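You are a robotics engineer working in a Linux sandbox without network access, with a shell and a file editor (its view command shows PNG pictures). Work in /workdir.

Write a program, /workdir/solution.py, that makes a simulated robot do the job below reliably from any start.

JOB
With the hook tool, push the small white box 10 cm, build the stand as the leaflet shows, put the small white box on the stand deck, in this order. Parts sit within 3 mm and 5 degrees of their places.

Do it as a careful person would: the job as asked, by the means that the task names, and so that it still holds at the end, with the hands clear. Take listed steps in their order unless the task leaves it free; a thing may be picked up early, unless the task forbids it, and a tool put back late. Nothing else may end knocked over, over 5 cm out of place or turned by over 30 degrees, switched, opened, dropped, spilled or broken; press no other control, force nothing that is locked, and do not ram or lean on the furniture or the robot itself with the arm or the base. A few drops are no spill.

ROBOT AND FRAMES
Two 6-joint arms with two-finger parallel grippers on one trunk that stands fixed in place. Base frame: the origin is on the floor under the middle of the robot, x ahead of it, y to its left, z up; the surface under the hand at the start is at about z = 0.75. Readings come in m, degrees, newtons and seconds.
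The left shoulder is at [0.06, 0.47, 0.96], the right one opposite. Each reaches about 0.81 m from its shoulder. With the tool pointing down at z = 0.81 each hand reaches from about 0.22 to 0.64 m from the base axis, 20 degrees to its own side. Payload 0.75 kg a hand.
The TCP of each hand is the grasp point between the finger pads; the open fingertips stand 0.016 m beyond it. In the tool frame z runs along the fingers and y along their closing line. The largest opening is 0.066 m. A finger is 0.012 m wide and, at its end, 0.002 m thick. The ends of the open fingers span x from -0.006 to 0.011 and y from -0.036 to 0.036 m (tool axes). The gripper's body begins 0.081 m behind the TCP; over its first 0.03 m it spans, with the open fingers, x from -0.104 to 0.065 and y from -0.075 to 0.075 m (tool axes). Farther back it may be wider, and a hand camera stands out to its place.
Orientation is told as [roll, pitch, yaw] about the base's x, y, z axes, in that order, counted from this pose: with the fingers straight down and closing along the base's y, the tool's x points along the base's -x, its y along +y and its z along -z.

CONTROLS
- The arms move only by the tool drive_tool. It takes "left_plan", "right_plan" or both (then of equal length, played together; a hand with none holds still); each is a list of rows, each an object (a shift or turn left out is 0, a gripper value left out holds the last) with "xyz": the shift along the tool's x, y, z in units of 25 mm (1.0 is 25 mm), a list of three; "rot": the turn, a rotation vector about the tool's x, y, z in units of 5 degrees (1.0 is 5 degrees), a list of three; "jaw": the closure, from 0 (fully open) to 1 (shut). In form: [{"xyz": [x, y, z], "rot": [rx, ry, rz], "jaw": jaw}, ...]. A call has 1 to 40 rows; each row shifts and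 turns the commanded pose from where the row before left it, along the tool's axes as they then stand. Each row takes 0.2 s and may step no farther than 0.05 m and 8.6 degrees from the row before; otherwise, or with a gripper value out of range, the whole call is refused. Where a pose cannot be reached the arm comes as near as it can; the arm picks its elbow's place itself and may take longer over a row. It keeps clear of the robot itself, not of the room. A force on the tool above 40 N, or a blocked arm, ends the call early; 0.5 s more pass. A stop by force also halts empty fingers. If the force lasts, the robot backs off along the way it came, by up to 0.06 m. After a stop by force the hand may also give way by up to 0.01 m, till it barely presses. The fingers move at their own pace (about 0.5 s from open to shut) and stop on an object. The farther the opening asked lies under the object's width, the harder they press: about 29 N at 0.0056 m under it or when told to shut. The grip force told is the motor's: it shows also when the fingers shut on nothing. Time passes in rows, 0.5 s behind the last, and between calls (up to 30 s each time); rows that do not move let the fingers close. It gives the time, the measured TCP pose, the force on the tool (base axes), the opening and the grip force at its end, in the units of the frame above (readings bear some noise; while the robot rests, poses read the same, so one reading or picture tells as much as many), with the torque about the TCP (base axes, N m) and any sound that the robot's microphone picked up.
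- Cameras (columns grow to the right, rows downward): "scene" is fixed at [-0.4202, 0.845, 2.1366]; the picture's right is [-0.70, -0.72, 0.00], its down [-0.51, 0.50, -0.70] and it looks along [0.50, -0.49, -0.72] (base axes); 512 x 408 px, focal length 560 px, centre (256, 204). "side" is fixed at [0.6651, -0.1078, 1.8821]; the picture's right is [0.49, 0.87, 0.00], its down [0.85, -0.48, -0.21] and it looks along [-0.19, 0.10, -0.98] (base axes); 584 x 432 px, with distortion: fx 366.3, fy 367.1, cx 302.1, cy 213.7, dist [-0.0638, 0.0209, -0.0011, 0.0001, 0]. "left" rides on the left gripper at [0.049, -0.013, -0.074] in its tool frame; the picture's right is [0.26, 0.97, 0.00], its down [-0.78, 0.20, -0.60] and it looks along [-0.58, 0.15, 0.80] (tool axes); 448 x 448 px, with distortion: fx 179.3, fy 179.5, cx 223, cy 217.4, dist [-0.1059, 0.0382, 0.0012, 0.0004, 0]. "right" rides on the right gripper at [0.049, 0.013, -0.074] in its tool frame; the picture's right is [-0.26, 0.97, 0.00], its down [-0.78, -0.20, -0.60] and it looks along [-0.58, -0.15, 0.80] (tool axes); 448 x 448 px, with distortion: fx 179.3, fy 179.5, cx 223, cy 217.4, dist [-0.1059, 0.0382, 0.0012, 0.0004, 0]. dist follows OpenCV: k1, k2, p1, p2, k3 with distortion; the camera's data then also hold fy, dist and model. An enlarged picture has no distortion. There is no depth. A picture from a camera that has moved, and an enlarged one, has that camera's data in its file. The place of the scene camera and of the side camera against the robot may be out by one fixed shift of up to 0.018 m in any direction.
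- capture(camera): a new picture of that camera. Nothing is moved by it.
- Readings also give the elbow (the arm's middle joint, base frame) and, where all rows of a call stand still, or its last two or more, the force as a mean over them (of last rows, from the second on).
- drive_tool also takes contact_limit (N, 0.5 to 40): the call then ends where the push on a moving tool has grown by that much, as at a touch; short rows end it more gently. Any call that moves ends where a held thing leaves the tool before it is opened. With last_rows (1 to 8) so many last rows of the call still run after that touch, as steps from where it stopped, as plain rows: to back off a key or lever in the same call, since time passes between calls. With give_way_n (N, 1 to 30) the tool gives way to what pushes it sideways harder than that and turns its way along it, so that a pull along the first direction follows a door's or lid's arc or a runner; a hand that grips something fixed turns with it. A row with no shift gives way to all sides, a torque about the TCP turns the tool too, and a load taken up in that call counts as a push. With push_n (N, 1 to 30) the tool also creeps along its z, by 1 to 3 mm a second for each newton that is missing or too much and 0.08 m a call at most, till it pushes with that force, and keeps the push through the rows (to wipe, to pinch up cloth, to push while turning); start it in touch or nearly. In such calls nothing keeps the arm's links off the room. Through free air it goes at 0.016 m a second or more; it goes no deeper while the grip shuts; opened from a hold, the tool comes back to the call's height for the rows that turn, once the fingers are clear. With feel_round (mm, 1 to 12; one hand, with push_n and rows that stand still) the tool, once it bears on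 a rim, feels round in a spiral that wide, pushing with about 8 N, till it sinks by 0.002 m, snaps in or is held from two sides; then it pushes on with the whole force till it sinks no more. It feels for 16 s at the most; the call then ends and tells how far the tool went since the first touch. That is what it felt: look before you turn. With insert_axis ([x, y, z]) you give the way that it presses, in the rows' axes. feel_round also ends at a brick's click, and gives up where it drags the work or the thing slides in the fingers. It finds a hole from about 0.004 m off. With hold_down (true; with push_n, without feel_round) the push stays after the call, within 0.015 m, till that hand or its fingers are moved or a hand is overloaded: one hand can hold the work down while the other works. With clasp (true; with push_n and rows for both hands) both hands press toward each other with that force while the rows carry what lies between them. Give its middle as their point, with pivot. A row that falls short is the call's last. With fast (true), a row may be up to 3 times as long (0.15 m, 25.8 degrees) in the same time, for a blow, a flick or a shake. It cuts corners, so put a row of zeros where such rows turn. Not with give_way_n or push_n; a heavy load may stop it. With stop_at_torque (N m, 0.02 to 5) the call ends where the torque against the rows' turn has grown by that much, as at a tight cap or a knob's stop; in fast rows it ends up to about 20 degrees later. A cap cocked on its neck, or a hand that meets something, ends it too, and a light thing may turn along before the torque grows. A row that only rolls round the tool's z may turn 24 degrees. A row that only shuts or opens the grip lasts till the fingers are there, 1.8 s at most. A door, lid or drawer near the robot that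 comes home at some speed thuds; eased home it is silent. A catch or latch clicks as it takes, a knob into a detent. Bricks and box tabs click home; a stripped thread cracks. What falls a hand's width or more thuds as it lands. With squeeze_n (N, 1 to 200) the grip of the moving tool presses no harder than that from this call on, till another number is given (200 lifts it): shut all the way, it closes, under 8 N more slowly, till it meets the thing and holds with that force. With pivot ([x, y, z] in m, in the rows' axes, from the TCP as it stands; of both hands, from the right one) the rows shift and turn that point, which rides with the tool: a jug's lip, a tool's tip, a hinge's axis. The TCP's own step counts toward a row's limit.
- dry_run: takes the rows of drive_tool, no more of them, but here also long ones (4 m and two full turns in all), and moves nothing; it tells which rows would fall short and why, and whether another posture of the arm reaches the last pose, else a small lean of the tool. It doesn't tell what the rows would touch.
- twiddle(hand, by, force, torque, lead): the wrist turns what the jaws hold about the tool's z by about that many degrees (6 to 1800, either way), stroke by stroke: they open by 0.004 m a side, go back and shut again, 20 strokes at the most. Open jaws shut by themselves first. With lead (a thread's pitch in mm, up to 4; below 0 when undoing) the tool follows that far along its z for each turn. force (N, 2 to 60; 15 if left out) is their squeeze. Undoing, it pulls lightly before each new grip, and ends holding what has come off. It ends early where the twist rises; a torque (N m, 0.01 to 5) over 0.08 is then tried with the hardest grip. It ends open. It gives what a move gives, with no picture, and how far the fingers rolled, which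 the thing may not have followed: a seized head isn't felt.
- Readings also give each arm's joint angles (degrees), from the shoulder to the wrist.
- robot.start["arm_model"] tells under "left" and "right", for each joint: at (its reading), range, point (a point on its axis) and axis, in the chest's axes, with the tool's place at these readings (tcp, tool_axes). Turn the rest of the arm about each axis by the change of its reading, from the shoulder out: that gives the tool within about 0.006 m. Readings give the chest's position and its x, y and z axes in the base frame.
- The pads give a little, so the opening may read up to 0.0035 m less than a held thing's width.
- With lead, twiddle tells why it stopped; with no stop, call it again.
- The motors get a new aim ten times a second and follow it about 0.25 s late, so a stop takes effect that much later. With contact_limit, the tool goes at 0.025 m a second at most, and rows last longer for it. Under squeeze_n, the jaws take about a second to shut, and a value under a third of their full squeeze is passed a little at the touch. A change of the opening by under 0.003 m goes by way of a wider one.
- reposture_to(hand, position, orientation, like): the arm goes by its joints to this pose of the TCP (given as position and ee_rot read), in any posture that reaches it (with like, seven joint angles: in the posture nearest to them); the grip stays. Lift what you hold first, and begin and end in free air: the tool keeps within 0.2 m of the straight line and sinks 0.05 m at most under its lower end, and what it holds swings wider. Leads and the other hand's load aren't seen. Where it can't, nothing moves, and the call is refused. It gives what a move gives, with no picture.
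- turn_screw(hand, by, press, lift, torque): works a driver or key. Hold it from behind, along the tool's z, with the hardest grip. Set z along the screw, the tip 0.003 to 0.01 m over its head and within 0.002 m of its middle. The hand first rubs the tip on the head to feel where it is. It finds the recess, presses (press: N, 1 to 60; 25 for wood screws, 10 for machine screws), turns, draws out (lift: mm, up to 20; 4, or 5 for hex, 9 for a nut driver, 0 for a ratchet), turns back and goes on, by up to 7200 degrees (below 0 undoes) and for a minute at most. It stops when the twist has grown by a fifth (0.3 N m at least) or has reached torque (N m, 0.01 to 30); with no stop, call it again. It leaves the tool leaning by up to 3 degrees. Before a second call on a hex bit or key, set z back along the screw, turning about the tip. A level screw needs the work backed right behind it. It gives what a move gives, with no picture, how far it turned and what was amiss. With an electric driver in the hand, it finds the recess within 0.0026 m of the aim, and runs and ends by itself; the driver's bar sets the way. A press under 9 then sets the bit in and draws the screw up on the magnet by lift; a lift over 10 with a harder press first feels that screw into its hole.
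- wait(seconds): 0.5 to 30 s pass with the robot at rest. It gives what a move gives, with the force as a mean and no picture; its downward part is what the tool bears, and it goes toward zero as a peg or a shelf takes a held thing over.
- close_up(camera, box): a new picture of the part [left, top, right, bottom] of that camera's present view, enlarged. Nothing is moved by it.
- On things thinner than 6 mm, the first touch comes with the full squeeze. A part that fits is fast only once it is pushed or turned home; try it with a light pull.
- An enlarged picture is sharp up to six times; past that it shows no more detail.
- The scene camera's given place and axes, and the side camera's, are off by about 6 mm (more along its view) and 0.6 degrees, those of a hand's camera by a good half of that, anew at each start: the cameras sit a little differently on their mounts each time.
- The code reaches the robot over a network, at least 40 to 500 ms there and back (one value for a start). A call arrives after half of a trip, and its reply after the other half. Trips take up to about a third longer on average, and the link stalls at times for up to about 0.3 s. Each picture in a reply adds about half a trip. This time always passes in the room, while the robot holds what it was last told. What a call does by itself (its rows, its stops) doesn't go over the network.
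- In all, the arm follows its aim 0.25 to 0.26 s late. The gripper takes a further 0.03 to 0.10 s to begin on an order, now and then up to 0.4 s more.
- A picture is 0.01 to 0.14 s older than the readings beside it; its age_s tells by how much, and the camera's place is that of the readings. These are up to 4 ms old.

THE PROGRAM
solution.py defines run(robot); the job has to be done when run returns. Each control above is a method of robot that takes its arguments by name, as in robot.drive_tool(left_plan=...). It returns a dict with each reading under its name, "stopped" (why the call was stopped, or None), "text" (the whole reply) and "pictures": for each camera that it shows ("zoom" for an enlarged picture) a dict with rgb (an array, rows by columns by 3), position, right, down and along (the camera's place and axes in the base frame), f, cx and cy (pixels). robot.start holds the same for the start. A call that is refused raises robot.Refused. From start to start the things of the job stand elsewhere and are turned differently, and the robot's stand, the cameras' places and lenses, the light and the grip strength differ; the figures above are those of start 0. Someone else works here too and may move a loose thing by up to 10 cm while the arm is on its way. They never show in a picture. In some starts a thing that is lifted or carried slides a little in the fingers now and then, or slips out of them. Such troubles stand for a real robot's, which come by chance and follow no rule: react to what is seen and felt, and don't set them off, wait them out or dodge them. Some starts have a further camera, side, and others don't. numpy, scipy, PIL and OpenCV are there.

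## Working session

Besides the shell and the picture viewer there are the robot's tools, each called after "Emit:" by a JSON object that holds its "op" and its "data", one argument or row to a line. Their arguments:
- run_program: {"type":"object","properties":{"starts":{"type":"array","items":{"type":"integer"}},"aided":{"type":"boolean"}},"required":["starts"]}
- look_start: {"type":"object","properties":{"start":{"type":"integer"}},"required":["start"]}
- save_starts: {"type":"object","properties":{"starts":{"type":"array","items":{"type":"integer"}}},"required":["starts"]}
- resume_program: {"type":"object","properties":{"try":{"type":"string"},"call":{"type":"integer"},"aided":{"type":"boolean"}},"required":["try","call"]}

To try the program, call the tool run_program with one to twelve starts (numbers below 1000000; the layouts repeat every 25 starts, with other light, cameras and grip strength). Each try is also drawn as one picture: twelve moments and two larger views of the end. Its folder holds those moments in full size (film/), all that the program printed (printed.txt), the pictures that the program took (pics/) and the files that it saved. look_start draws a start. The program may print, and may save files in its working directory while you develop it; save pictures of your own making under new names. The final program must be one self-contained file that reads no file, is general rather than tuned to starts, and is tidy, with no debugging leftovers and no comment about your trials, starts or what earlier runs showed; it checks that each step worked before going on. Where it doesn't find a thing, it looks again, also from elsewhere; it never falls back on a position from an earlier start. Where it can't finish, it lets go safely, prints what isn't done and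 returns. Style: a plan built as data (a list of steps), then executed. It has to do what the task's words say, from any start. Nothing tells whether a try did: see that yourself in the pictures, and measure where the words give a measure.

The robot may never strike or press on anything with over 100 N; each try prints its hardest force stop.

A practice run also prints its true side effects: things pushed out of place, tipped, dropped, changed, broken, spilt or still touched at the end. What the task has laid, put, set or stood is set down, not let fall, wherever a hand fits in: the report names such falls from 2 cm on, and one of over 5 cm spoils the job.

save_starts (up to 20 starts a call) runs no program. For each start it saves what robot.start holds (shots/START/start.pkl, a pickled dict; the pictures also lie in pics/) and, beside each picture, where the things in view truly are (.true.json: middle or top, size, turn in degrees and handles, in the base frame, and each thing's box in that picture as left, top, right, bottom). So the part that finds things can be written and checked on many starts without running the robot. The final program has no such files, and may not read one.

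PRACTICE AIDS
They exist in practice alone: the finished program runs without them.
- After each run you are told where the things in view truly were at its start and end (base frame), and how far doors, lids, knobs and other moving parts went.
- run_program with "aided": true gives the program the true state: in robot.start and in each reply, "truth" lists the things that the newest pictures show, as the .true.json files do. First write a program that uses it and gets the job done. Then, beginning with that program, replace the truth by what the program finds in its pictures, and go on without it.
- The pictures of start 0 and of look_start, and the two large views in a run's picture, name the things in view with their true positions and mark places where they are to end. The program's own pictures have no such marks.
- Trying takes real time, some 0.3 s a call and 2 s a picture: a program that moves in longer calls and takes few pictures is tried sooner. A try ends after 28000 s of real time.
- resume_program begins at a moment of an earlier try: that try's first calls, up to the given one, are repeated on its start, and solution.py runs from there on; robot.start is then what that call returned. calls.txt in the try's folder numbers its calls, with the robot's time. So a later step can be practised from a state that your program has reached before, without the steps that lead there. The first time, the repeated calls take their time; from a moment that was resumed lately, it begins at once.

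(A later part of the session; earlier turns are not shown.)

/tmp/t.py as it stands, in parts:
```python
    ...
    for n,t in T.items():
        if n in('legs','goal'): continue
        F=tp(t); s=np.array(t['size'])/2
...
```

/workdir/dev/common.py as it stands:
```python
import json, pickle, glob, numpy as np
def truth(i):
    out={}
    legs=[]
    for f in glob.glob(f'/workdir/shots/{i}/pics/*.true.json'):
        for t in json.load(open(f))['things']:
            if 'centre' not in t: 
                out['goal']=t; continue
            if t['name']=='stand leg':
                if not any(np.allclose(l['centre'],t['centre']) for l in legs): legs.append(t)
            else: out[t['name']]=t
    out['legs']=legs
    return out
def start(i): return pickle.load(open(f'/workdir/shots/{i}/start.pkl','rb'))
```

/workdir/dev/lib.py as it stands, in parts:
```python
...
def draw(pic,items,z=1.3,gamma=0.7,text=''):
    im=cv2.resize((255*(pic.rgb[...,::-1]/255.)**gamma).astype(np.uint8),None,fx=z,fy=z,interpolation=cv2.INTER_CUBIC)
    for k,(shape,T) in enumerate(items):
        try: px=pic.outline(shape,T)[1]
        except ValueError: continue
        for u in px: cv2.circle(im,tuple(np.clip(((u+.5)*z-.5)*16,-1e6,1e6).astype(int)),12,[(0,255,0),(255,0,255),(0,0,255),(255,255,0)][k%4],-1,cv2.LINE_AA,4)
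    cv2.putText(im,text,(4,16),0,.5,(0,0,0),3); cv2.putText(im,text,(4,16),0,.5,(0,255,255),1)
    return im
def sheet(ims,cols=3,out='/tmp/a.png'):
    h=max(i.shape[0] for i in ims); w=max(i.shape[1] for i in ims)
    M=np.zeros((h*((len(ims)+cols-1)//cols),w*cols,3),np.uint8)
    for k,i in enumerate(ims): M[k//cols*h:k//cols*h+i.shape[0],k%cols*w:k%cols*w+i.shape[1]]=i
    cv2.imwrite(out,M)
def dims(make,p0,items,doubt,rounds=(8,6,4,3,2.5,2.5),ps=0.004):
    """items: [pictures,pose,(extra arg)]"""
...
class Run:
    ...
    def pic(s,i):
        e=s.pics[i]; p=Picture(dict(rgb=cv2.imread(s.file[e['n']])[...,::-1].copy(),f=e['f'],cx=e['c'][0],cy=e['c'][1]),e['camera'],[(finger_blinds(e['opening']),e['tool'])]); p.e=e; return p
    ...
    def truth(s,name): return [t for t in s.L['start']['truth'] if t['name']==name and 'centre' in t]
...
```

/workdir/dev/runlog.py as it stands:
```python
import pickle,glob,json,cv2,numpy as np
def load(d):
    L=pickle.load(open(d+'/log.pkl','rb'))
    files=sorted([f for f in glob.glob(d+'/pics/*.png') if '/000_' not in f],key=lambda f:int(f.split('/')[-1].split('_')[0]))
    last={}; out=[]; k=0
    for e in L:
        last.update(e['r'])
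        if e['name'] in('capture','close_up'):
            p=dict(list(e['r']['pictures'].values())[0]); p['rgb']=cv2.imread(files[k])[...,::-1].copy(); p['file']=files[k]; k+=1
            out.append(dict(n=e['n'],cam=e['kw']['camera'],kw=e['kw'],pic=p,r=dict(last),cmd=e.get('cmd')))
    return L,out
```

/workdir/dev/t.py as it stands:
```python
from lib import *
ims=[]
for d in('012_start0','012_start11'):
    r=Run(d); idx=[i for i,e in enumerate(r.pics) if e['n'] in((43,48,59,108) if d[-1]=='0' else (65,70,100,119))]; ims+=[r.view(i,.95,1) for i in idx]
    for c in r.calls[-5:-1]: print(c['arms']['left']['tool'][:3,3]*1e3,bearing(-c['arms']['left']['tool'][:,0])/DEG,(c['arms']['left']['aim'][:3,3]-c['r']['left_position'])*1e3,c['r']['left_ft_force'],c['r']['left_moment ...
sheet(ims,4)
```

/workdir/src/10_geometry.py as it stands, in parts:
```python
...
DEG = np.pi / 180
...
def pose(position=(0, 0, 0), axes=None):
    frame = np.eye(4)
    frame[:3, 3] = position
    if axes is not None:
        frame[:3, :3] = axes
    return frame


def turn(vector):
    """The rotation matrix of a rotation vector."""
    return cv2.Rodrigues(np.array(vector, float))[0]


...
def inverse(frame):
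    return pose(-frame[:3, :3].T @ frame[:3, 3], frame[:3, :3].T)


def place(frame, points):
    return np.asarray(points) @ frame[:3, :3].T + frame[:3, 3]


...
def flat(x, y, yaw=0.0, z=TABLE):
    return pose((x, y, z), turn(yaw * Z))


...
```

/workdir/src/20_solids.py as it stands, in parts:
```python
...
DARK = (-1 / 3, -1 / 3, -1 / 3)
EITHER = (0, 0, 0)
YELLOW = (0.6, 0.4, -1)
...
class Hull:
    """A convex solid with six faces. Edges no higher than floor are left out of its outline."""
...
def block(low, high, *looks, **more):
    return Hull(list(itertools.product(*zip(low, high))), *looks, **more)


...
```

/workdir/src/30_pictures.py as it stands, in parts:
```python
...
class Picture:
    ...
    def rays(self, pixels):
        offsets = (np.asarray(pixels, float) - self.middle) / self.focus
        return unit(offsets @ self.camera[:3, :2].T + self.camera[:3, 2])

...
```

View /tmp/a.png

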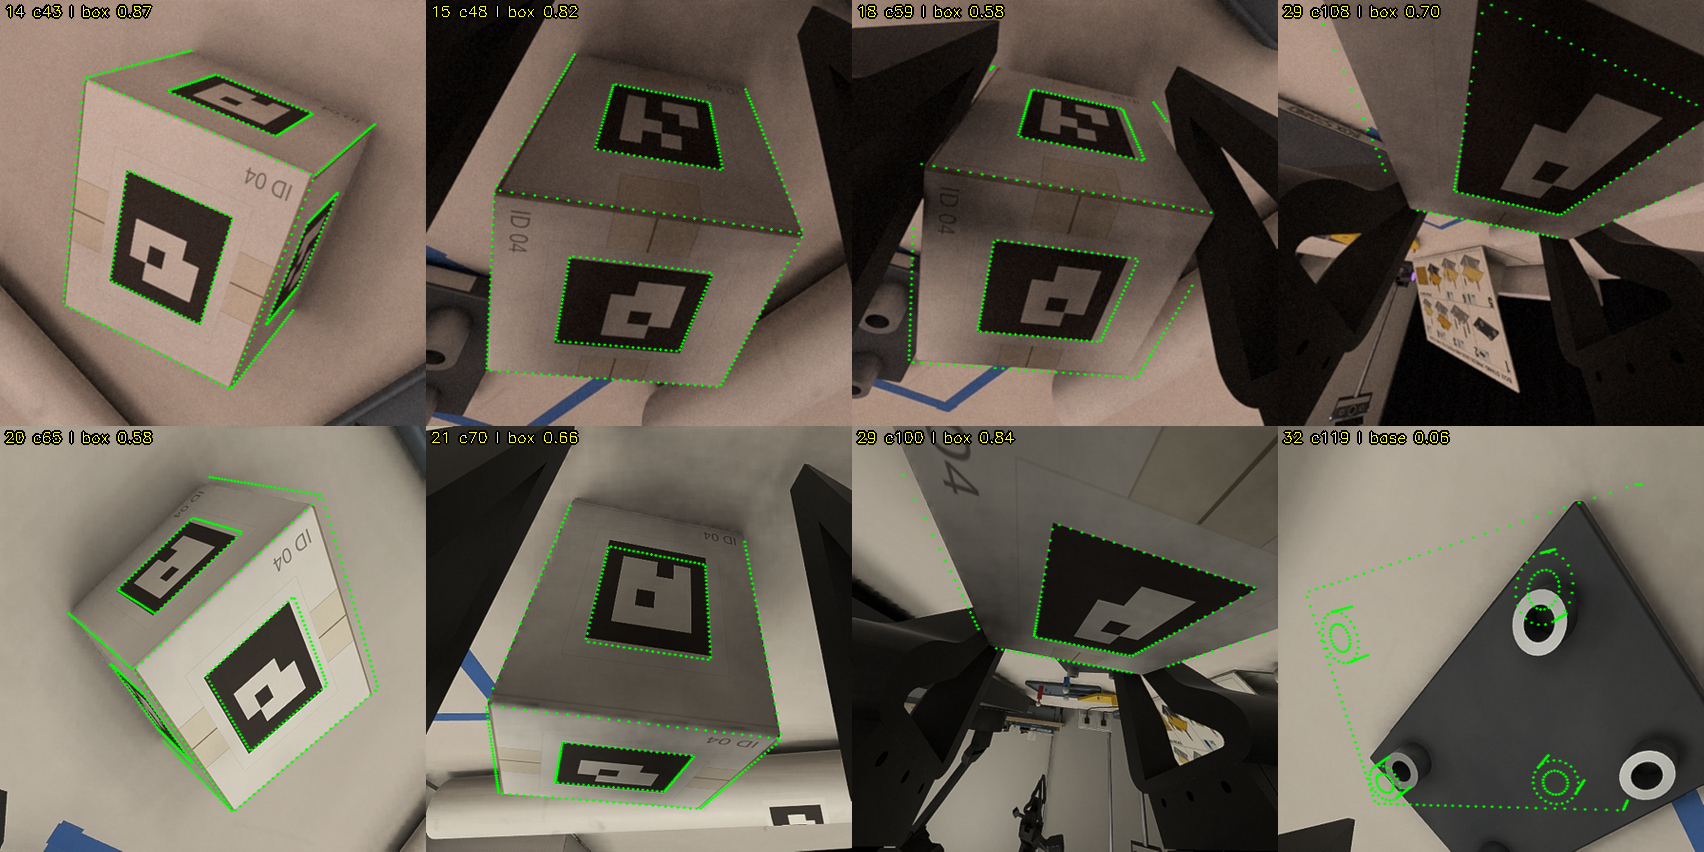

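```bash
cd /workdir && sed -i "s/if n in('legs','goal'): continue/if n in('legs','goal') or 'yaw' not in t: continue/; s/, \[n for n in T if n not in.*$/, T['small white box']['size'], T['hook tool']['size'])/" /tmp/t.py && python /tmp/t.py
```

```text
0 grip d 0.59 box in hook [0.28 -0.14] d 0.53 | handle d 0.52 ang -1 [0.068, 0.068, 0.068] [0.463, 0.213, 0.046]
1 grip d 0.59 box in hook [0.28 -0.20] d 0.48 | handle d 0.40 ang -10 [0.068, 0.068, 0.068] [0.463, 0.213, 0.046]
2 grip d 0.55 box in hook [0.26 0.10] d 0.68 | handle d 0.47 ang -52 [0.068, 0.068, 0.068] [0.463, 0.213, 0.046]
3 grip d 0.71 box in hook [0.21 -0.20] d 0.58 | handle d 0.48 ang 119 [0.068, 0.068, 0.068] [0.463, 0.213, 0.046]
4 grip d 0.58 box in hook [0.14 0.14] d 0.71 | handle d 0.55 ang -145 [0.068, 0.068, 0.068] [0.463, 0.213, 0.046]
5 grip d 0.59 box in hook [0.09 0.11] d 0.66 | handle d 0.51 ang -42 [0.068, 0.068, 0.068] [0.463, 0.213, 0.046]
6 grip d 0.60 box in hook [0.17 0.08] d 0.68 | handle d 0.48 ang 18 [0.068, 0.068, 0.068] [0.463, 0.213, 0.046]
7 grip d 0.55 box in hook [0.12 0.16] d 0.69 | handle d 0.39 ang -72 [0.068, 0.068, 0.068] [0.463, 0.213, 0.046]
8 grip d 0.58 box in hook [0.16 0.08] d 0.65 | handle d 0.47 ang -38 [0.068, 0.068, 0.068] [0.463, 0.213, 0.046]
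9 grip d 0.61 box in hook [0.10 0.13] d 0.70 | handle d 0.41 ang 131 [0.068, 0.068, 0.068] [0.463, 0.213, 0.046]
10 grip d 0.60 box in hook [0.08 0.14] d 0.70 | handle d 0.46 ang -23 [0.068, 0.068, 0.068] [0.463, 0.213, 0.046]
11 grip d 0.60 box in hook [0.18 -0.23] d 0.44 | handle d 0.50 ang -45 [0.068, 0.068, 0.068] [0.463, 0.213, 0.046]
12 grip d 0.59 box in hook [0.07 0.07] d 0.63 | handle d 0.42 ang 168 [0.068, 0.068, 0.068] [0.463, 0.213, 0.046]
13 grip d 0.60 box in hook [0.18 0.09] d 0.69 | handle d 0.51 ang -152 [0.068, 0.068, 0.068] [0.463, 0.213, 0.046]
14 grip d 0.57 box in hook [0.09 0.17] d 0.70 | handle d 0.38 ang 124 [0.068, 0.068, 0.068] [0.463, 0.213, 0.046]
15 grip d 0.57 box in hook [0.19 0.14] d 0.71 | handle d 0.49 ang -174 [0.068, 0.068, 0.068] [0.463, 0.213, 0.046]
16 grip d 0.55 box in hook [0.28 -0.19] d 0.46 | handle d 0.50 ang -118 [0.068, 0.068, 0.068] [0.463, 0.213, 0.046]
17 grip d 0.56 box in hook [0.15 0.11] d 0.67 | handle d 0.55 ang -35 [0.068, 0.068, 0.068] [0.463, 0.213, 0.046]
18 grip d 0.54 box in hook [0.10 0.11] d 0.63 | handle d 0.37 ang 87 [0.068, 0.068, 0.068] [0.463, 0.213, 0.046]
19 grip d 0.59 box in hook [0.17 0.09] d 0.68 | handle d 0.34 ang 44 [0.068, 0.068, 0.068] [0.463, 0.213, 0.046]
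20 grip d 0.63 box in hook [0.11 0.09] d 0.70 | handle d 0.36 ang 93 [0.068, 0.068, 0.068] [0.463, 0.213, 0.046]
21 grip d 0.56 box in hook [0.09 0.13] d 0.66 | handle d 0.62 ang -111 [0.068, 0.068, 0.068] [0.463, 0.213, 0.046]
22 grip d 0.54 box in hook [0.19 0.14] d 0.68 | handle d 0.57 ang -93 [0.068, 0.068, 0.068] [0.463, 0.213, 0.046]
23 grip d 0.60 box in hook [0.10 0.10] d 0.65 | handle d 0.47 ang 154 [0.068, 0.068, 0.068] [0.463, 0.213, 0.046]
24 grip d 0.57 box in hook [0.12 0.15] d 0.69 | handle d 0.41 ang 114 [0.068, 0.068, 0.068] [0.463, 0.213, 0.046]
```

View /tmp/a.png

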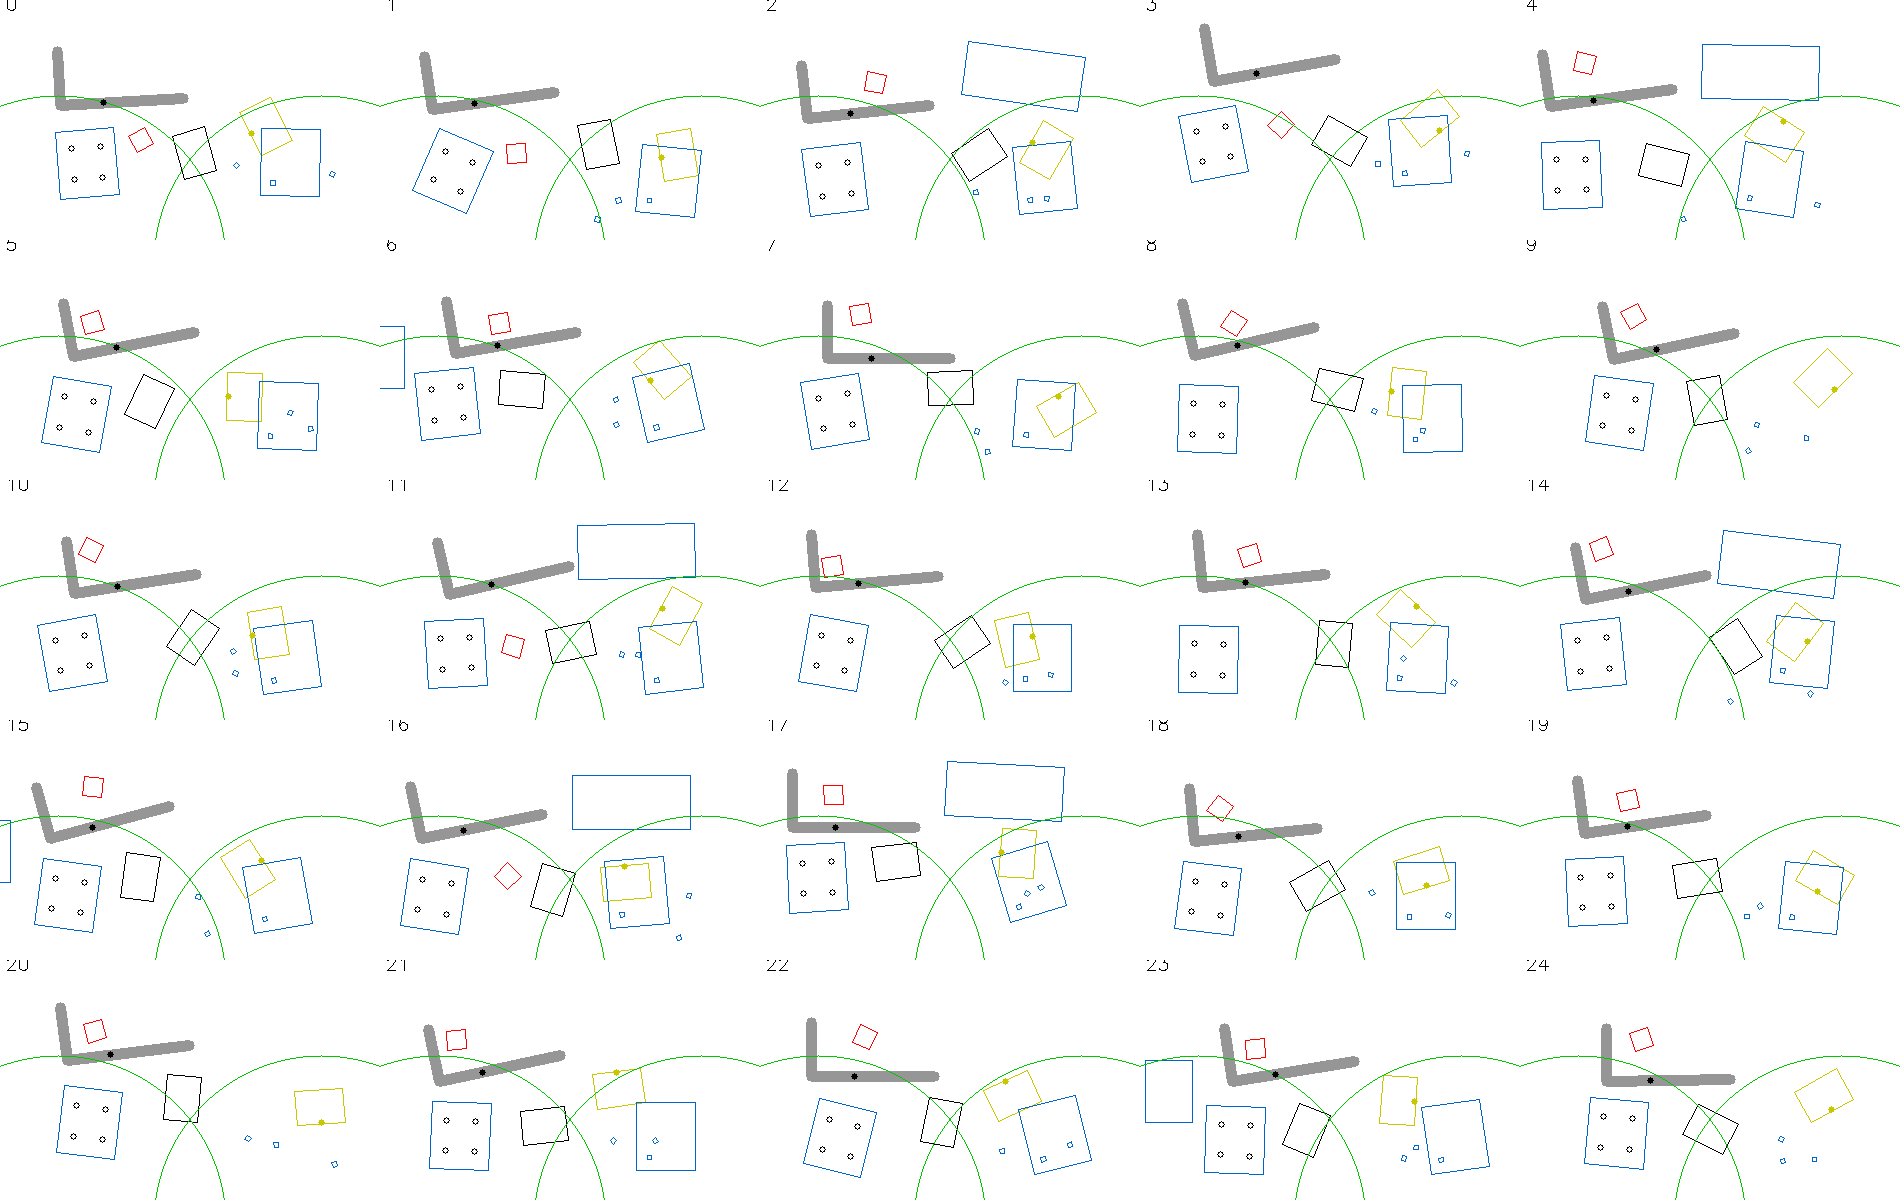

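```bash
cd /workdir && cat > /tmp/t.py <<'E'
import sys; sys.path.insert(0,'/workdir/dev')
from lib import *
from common import *
for i in range(25):
    T=truth(i)
    for n,t in T.items():
        if 'post' in n and t['tilt']>2: print(i,t)
    if 'box stand leaflet' in T: print(i,T['box stand leaflet'])
r=Run('007_start0'); r2=Run('007_start2')
print([(t['name'],t.get('centre')) for t in r.L['start']['truth']][-3:])
names={}
for c in r.calls+r2.calls:
    for t in c['r'].get('truth') or []: names.setdefault(t['name'],set()).add(str((t.get('centre'),t.get('size'),t.get('yaw'))))
for n,v in names.items():
    if 'post' not in n and 'stand' not in n[:5]: print(n,v)
sheet([draw(r.pic(i),[],.75,.7,str(i)) for i in (14,16,17,18,19,21,22,23,24)]+[draw(r2.pic(i),[],.75,.7,str(i)) for i in (17,21,24)],4)
E
python /tmp/t.py
```

```text
2 {'name': 'box stand leaflet', 'centre': [0.728, -0.261, 0.883], 'size': [0.42, 0.193, 0.265], 'yaw': -98.0, 'tilt': 0, 'foot_top_z': [0.75, 1.015], 'box': [10, 240, 123, 403]}
4 {'name': 'box stand leaflet', 'centre': [0.741, -0.181, 0.883], 'size': [0.42, 0.193, 0.265], 'yaw': -91.0, 'tilt': 0, 'foot_top_z': [0.75, 1.015], 'box': [-13, 253, 63, 281]}
11 {'name': 'box stand leaflet', 'centre': [0.746, -0.238, 0.883], 'size': [0.42, 0.193, 0.265], 'yaw': -89.0, 'tilt': 0, 'foot_top_z': [0.75, 1.015], 'box': [-16, 184, 76, 309]}
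12 {'name': 'blue marker post', 'centre': [0.277, -0.197, 0.758], 'size': [0.016, 0.016, 0.041], 'yaw': 140.0, 'tilt': 90, 'foot_top_z': [0.747, 0.769]}
14 {'name': 'box stand leaflet', 'centre': [0.699, -0.246, 0.883], 'size': [0.42, 0.193, 0.265], 'yaw': -97.0, 'tilt': 0, 'foot_top_z': [0.75, 1.015], 'box': [12, 227, 73, 260]}
16 {'name': 'box stand leaflet', 'centre': [0.707, -0.22, 0.883], 'size': [0.42, 0.193, 0.265], 'yaw': -90.0, 'tilt': 0, 'foot_top_z': [0.75, 1.015], 'box': [42, 232, 91, 270]}
17 {'name': 'box stand leaflet', 'centre': [0.745, -0.195, 0.883], 'size': [0.42, 0.193, 0.265], 'yaw': -93.0, 'tilt': 0, 'foot_top_z': [0.75, 1.015], 'box': [4, 238, 60, 258]}
[('stand deck', None), ('deck tray', [0.421, -0.358, 0.758]), ('leg tray', [0.417, 0.367, 0.76])]
hook tool {'([0.683, 0.312, 0.771], [0.463, 0.213, 0.046], -84.0)', '([0.719, 0.26, 0.771], [0.463, 0.213, 0.046], -87.0)'}
small white box {'([0.5, 0.175, 0.784], [0.068, 0.068, 0.068], -61.0)', '([0.705, 0.267, 0.784], [0.068, 0.068, 0.068], -101.0)'}
leg tray {'([0.417, 0.367, 0.76], [0.21, 0.24, 0.02], -85.0)', '([0.359, 0.41, 0.76], [0.21, 0.24, 0.02], -83.0)'}
table scale tare button {'([0.444, 0.62, 0.769], None, None)', '([0.494, 0.57, 0.769], None, None)'}
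deck tray {'([0.421, -0.358, 0.758], [0.21, 0.24, 0.016], -91.0)', '([0.365, -0.339, 0.758], [0.21, 0.24, 0.016], -84.0)'}
table scale {'([0.53, 0.675, 0.759], [0.17, 0.22, 0.018], -90.0)', '([0.58, 0.625, 0.759], [0.17, 0.22, 0.018], -90.0)'}
box stand leaflet {'([0.81, -0.3, 0.883], [0.42, 0.193, 0.265], -90.0)', '([0.728, -0.261, 0.883], [0.42, 0.193, 0.265], -98.0)'}
```

View /tmp/a.png

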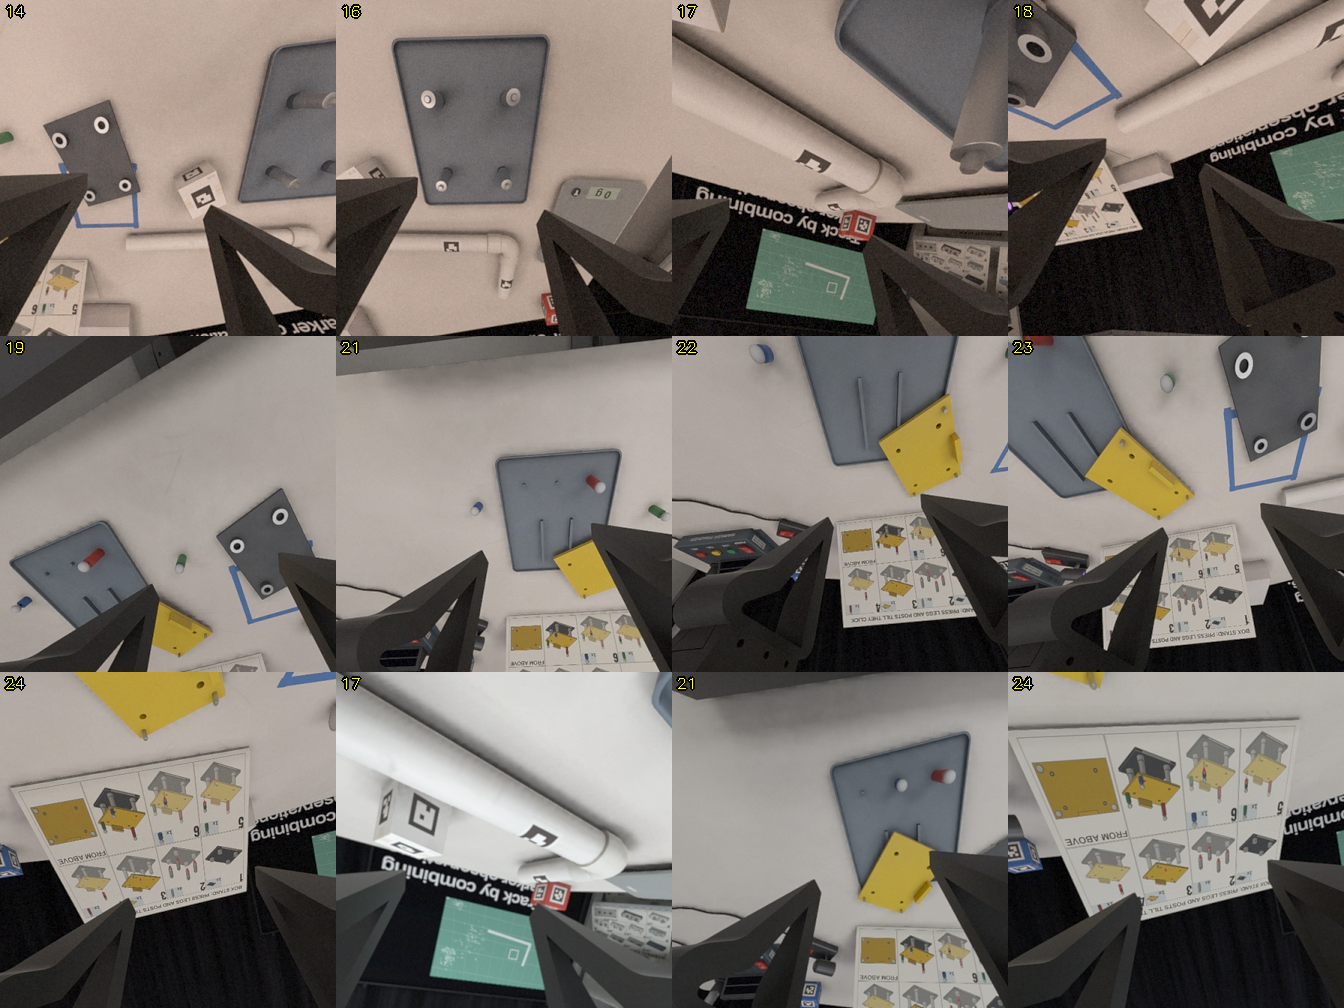

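```bash
cd /workdir && cat > /tmp/t.py <<'E'
import sys; sys.path.insert(0,'/workdir/dev')
from lib import *
def tp(t,dz=None): return flat(*t['centre'][:2],t['yaw']*DEG,t['foot_top_z'][0] if dz is None else t['centre'][2]+dz)
def tr(r,n):
    for c in r.calls:
        for t in c['r'].get('truth') or []:
            if t['name']==n and 'centre' in t: return t
def leaf(w,y0,y1,z1): return [Hull([(x,y+d,z) for x in(-w,w) for y,z in((y0,.002),(y1,z1)) for d in(0,.003)],EITHER,EITHER)]
def tray(a,b,h): return [block((-a,-b,0),(a,b,h),DARK,floor=0)]
rs=[Run('007_start0'),Run('007_start2')]
items=[[[r.pic(i) for i in(22,23,24)],tp(tr(r,'box stand leaflet')),tp(tr(r,'box stand leaflet'))] for r in rs]
p=dims(leaf,(.21,-.08,.06,.262),items,(.003,.003,.001,.003,.003,.01),rounds=(25,20,15,10,8,6,4,3),ps=.03)
ims=[draw(pic,[(leaf(*p),it[1])],.7) for it in items for pic in it[0][1:]]
# yellow print
for it in items:
    pic=it[0][2]; m=((np.log(pic.smooth+12)@YELLOW)>.7).astype(np.uint8); n,lab,st,c=cv2.connectedComponentsWithStats(m); k=max(range(1,n),key=lambda k:st[k,4]*(c[k,0]<150)*(c[k,1]>100))
    px=np.argwhere(lab==k)[:,::-1]; F=it[1]@pose((0,p[1],.002),turn(np.arctan2(p[3]-.002,p[2]-p[1])*X)); e=place(inverse(F),pic.eye); d=pic.rays(px)@F[:3,:3]; P=e-d*e[2]/d[:,2:]; print(np.percentile(P,[.5,99.5],axis=0)*1e3, np.arctan2(p[3]-.002,p[2]-p[1])/DEG,np.hypot(p[3]-.002,p[2]-p[1]))
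items=[[[r.pic(i) for i in ii],tp(tr(r,n))] for r in rs for n,ii in(('leg tray',(14,16)),('deck tray',(19,21)))]
p=dims(tray,(.105,.12,.008),items,(.005,.005,.001,.003,.003,.02))
ims+=[draw(it[0][1],[(tray(*p),it[1])],.7) for it in items]
sheet(ims,4)
E
python /tmp/t.py
```

```text
[211.04 -93.47 52.34 265.98] q [0.98 0.95]
[[108.12 32.39 -0.00]
 [195.11 94.76 0.00]] 61.085572071633436 0.3015710519750811
[[107.97 32.83 -0.00]
 [195.58 95.75 0.00]] 61.085572071633436 0.3015710519750811
[103.51 117.66 14.43] q [0.89 0.64 0.80 0.81]
```

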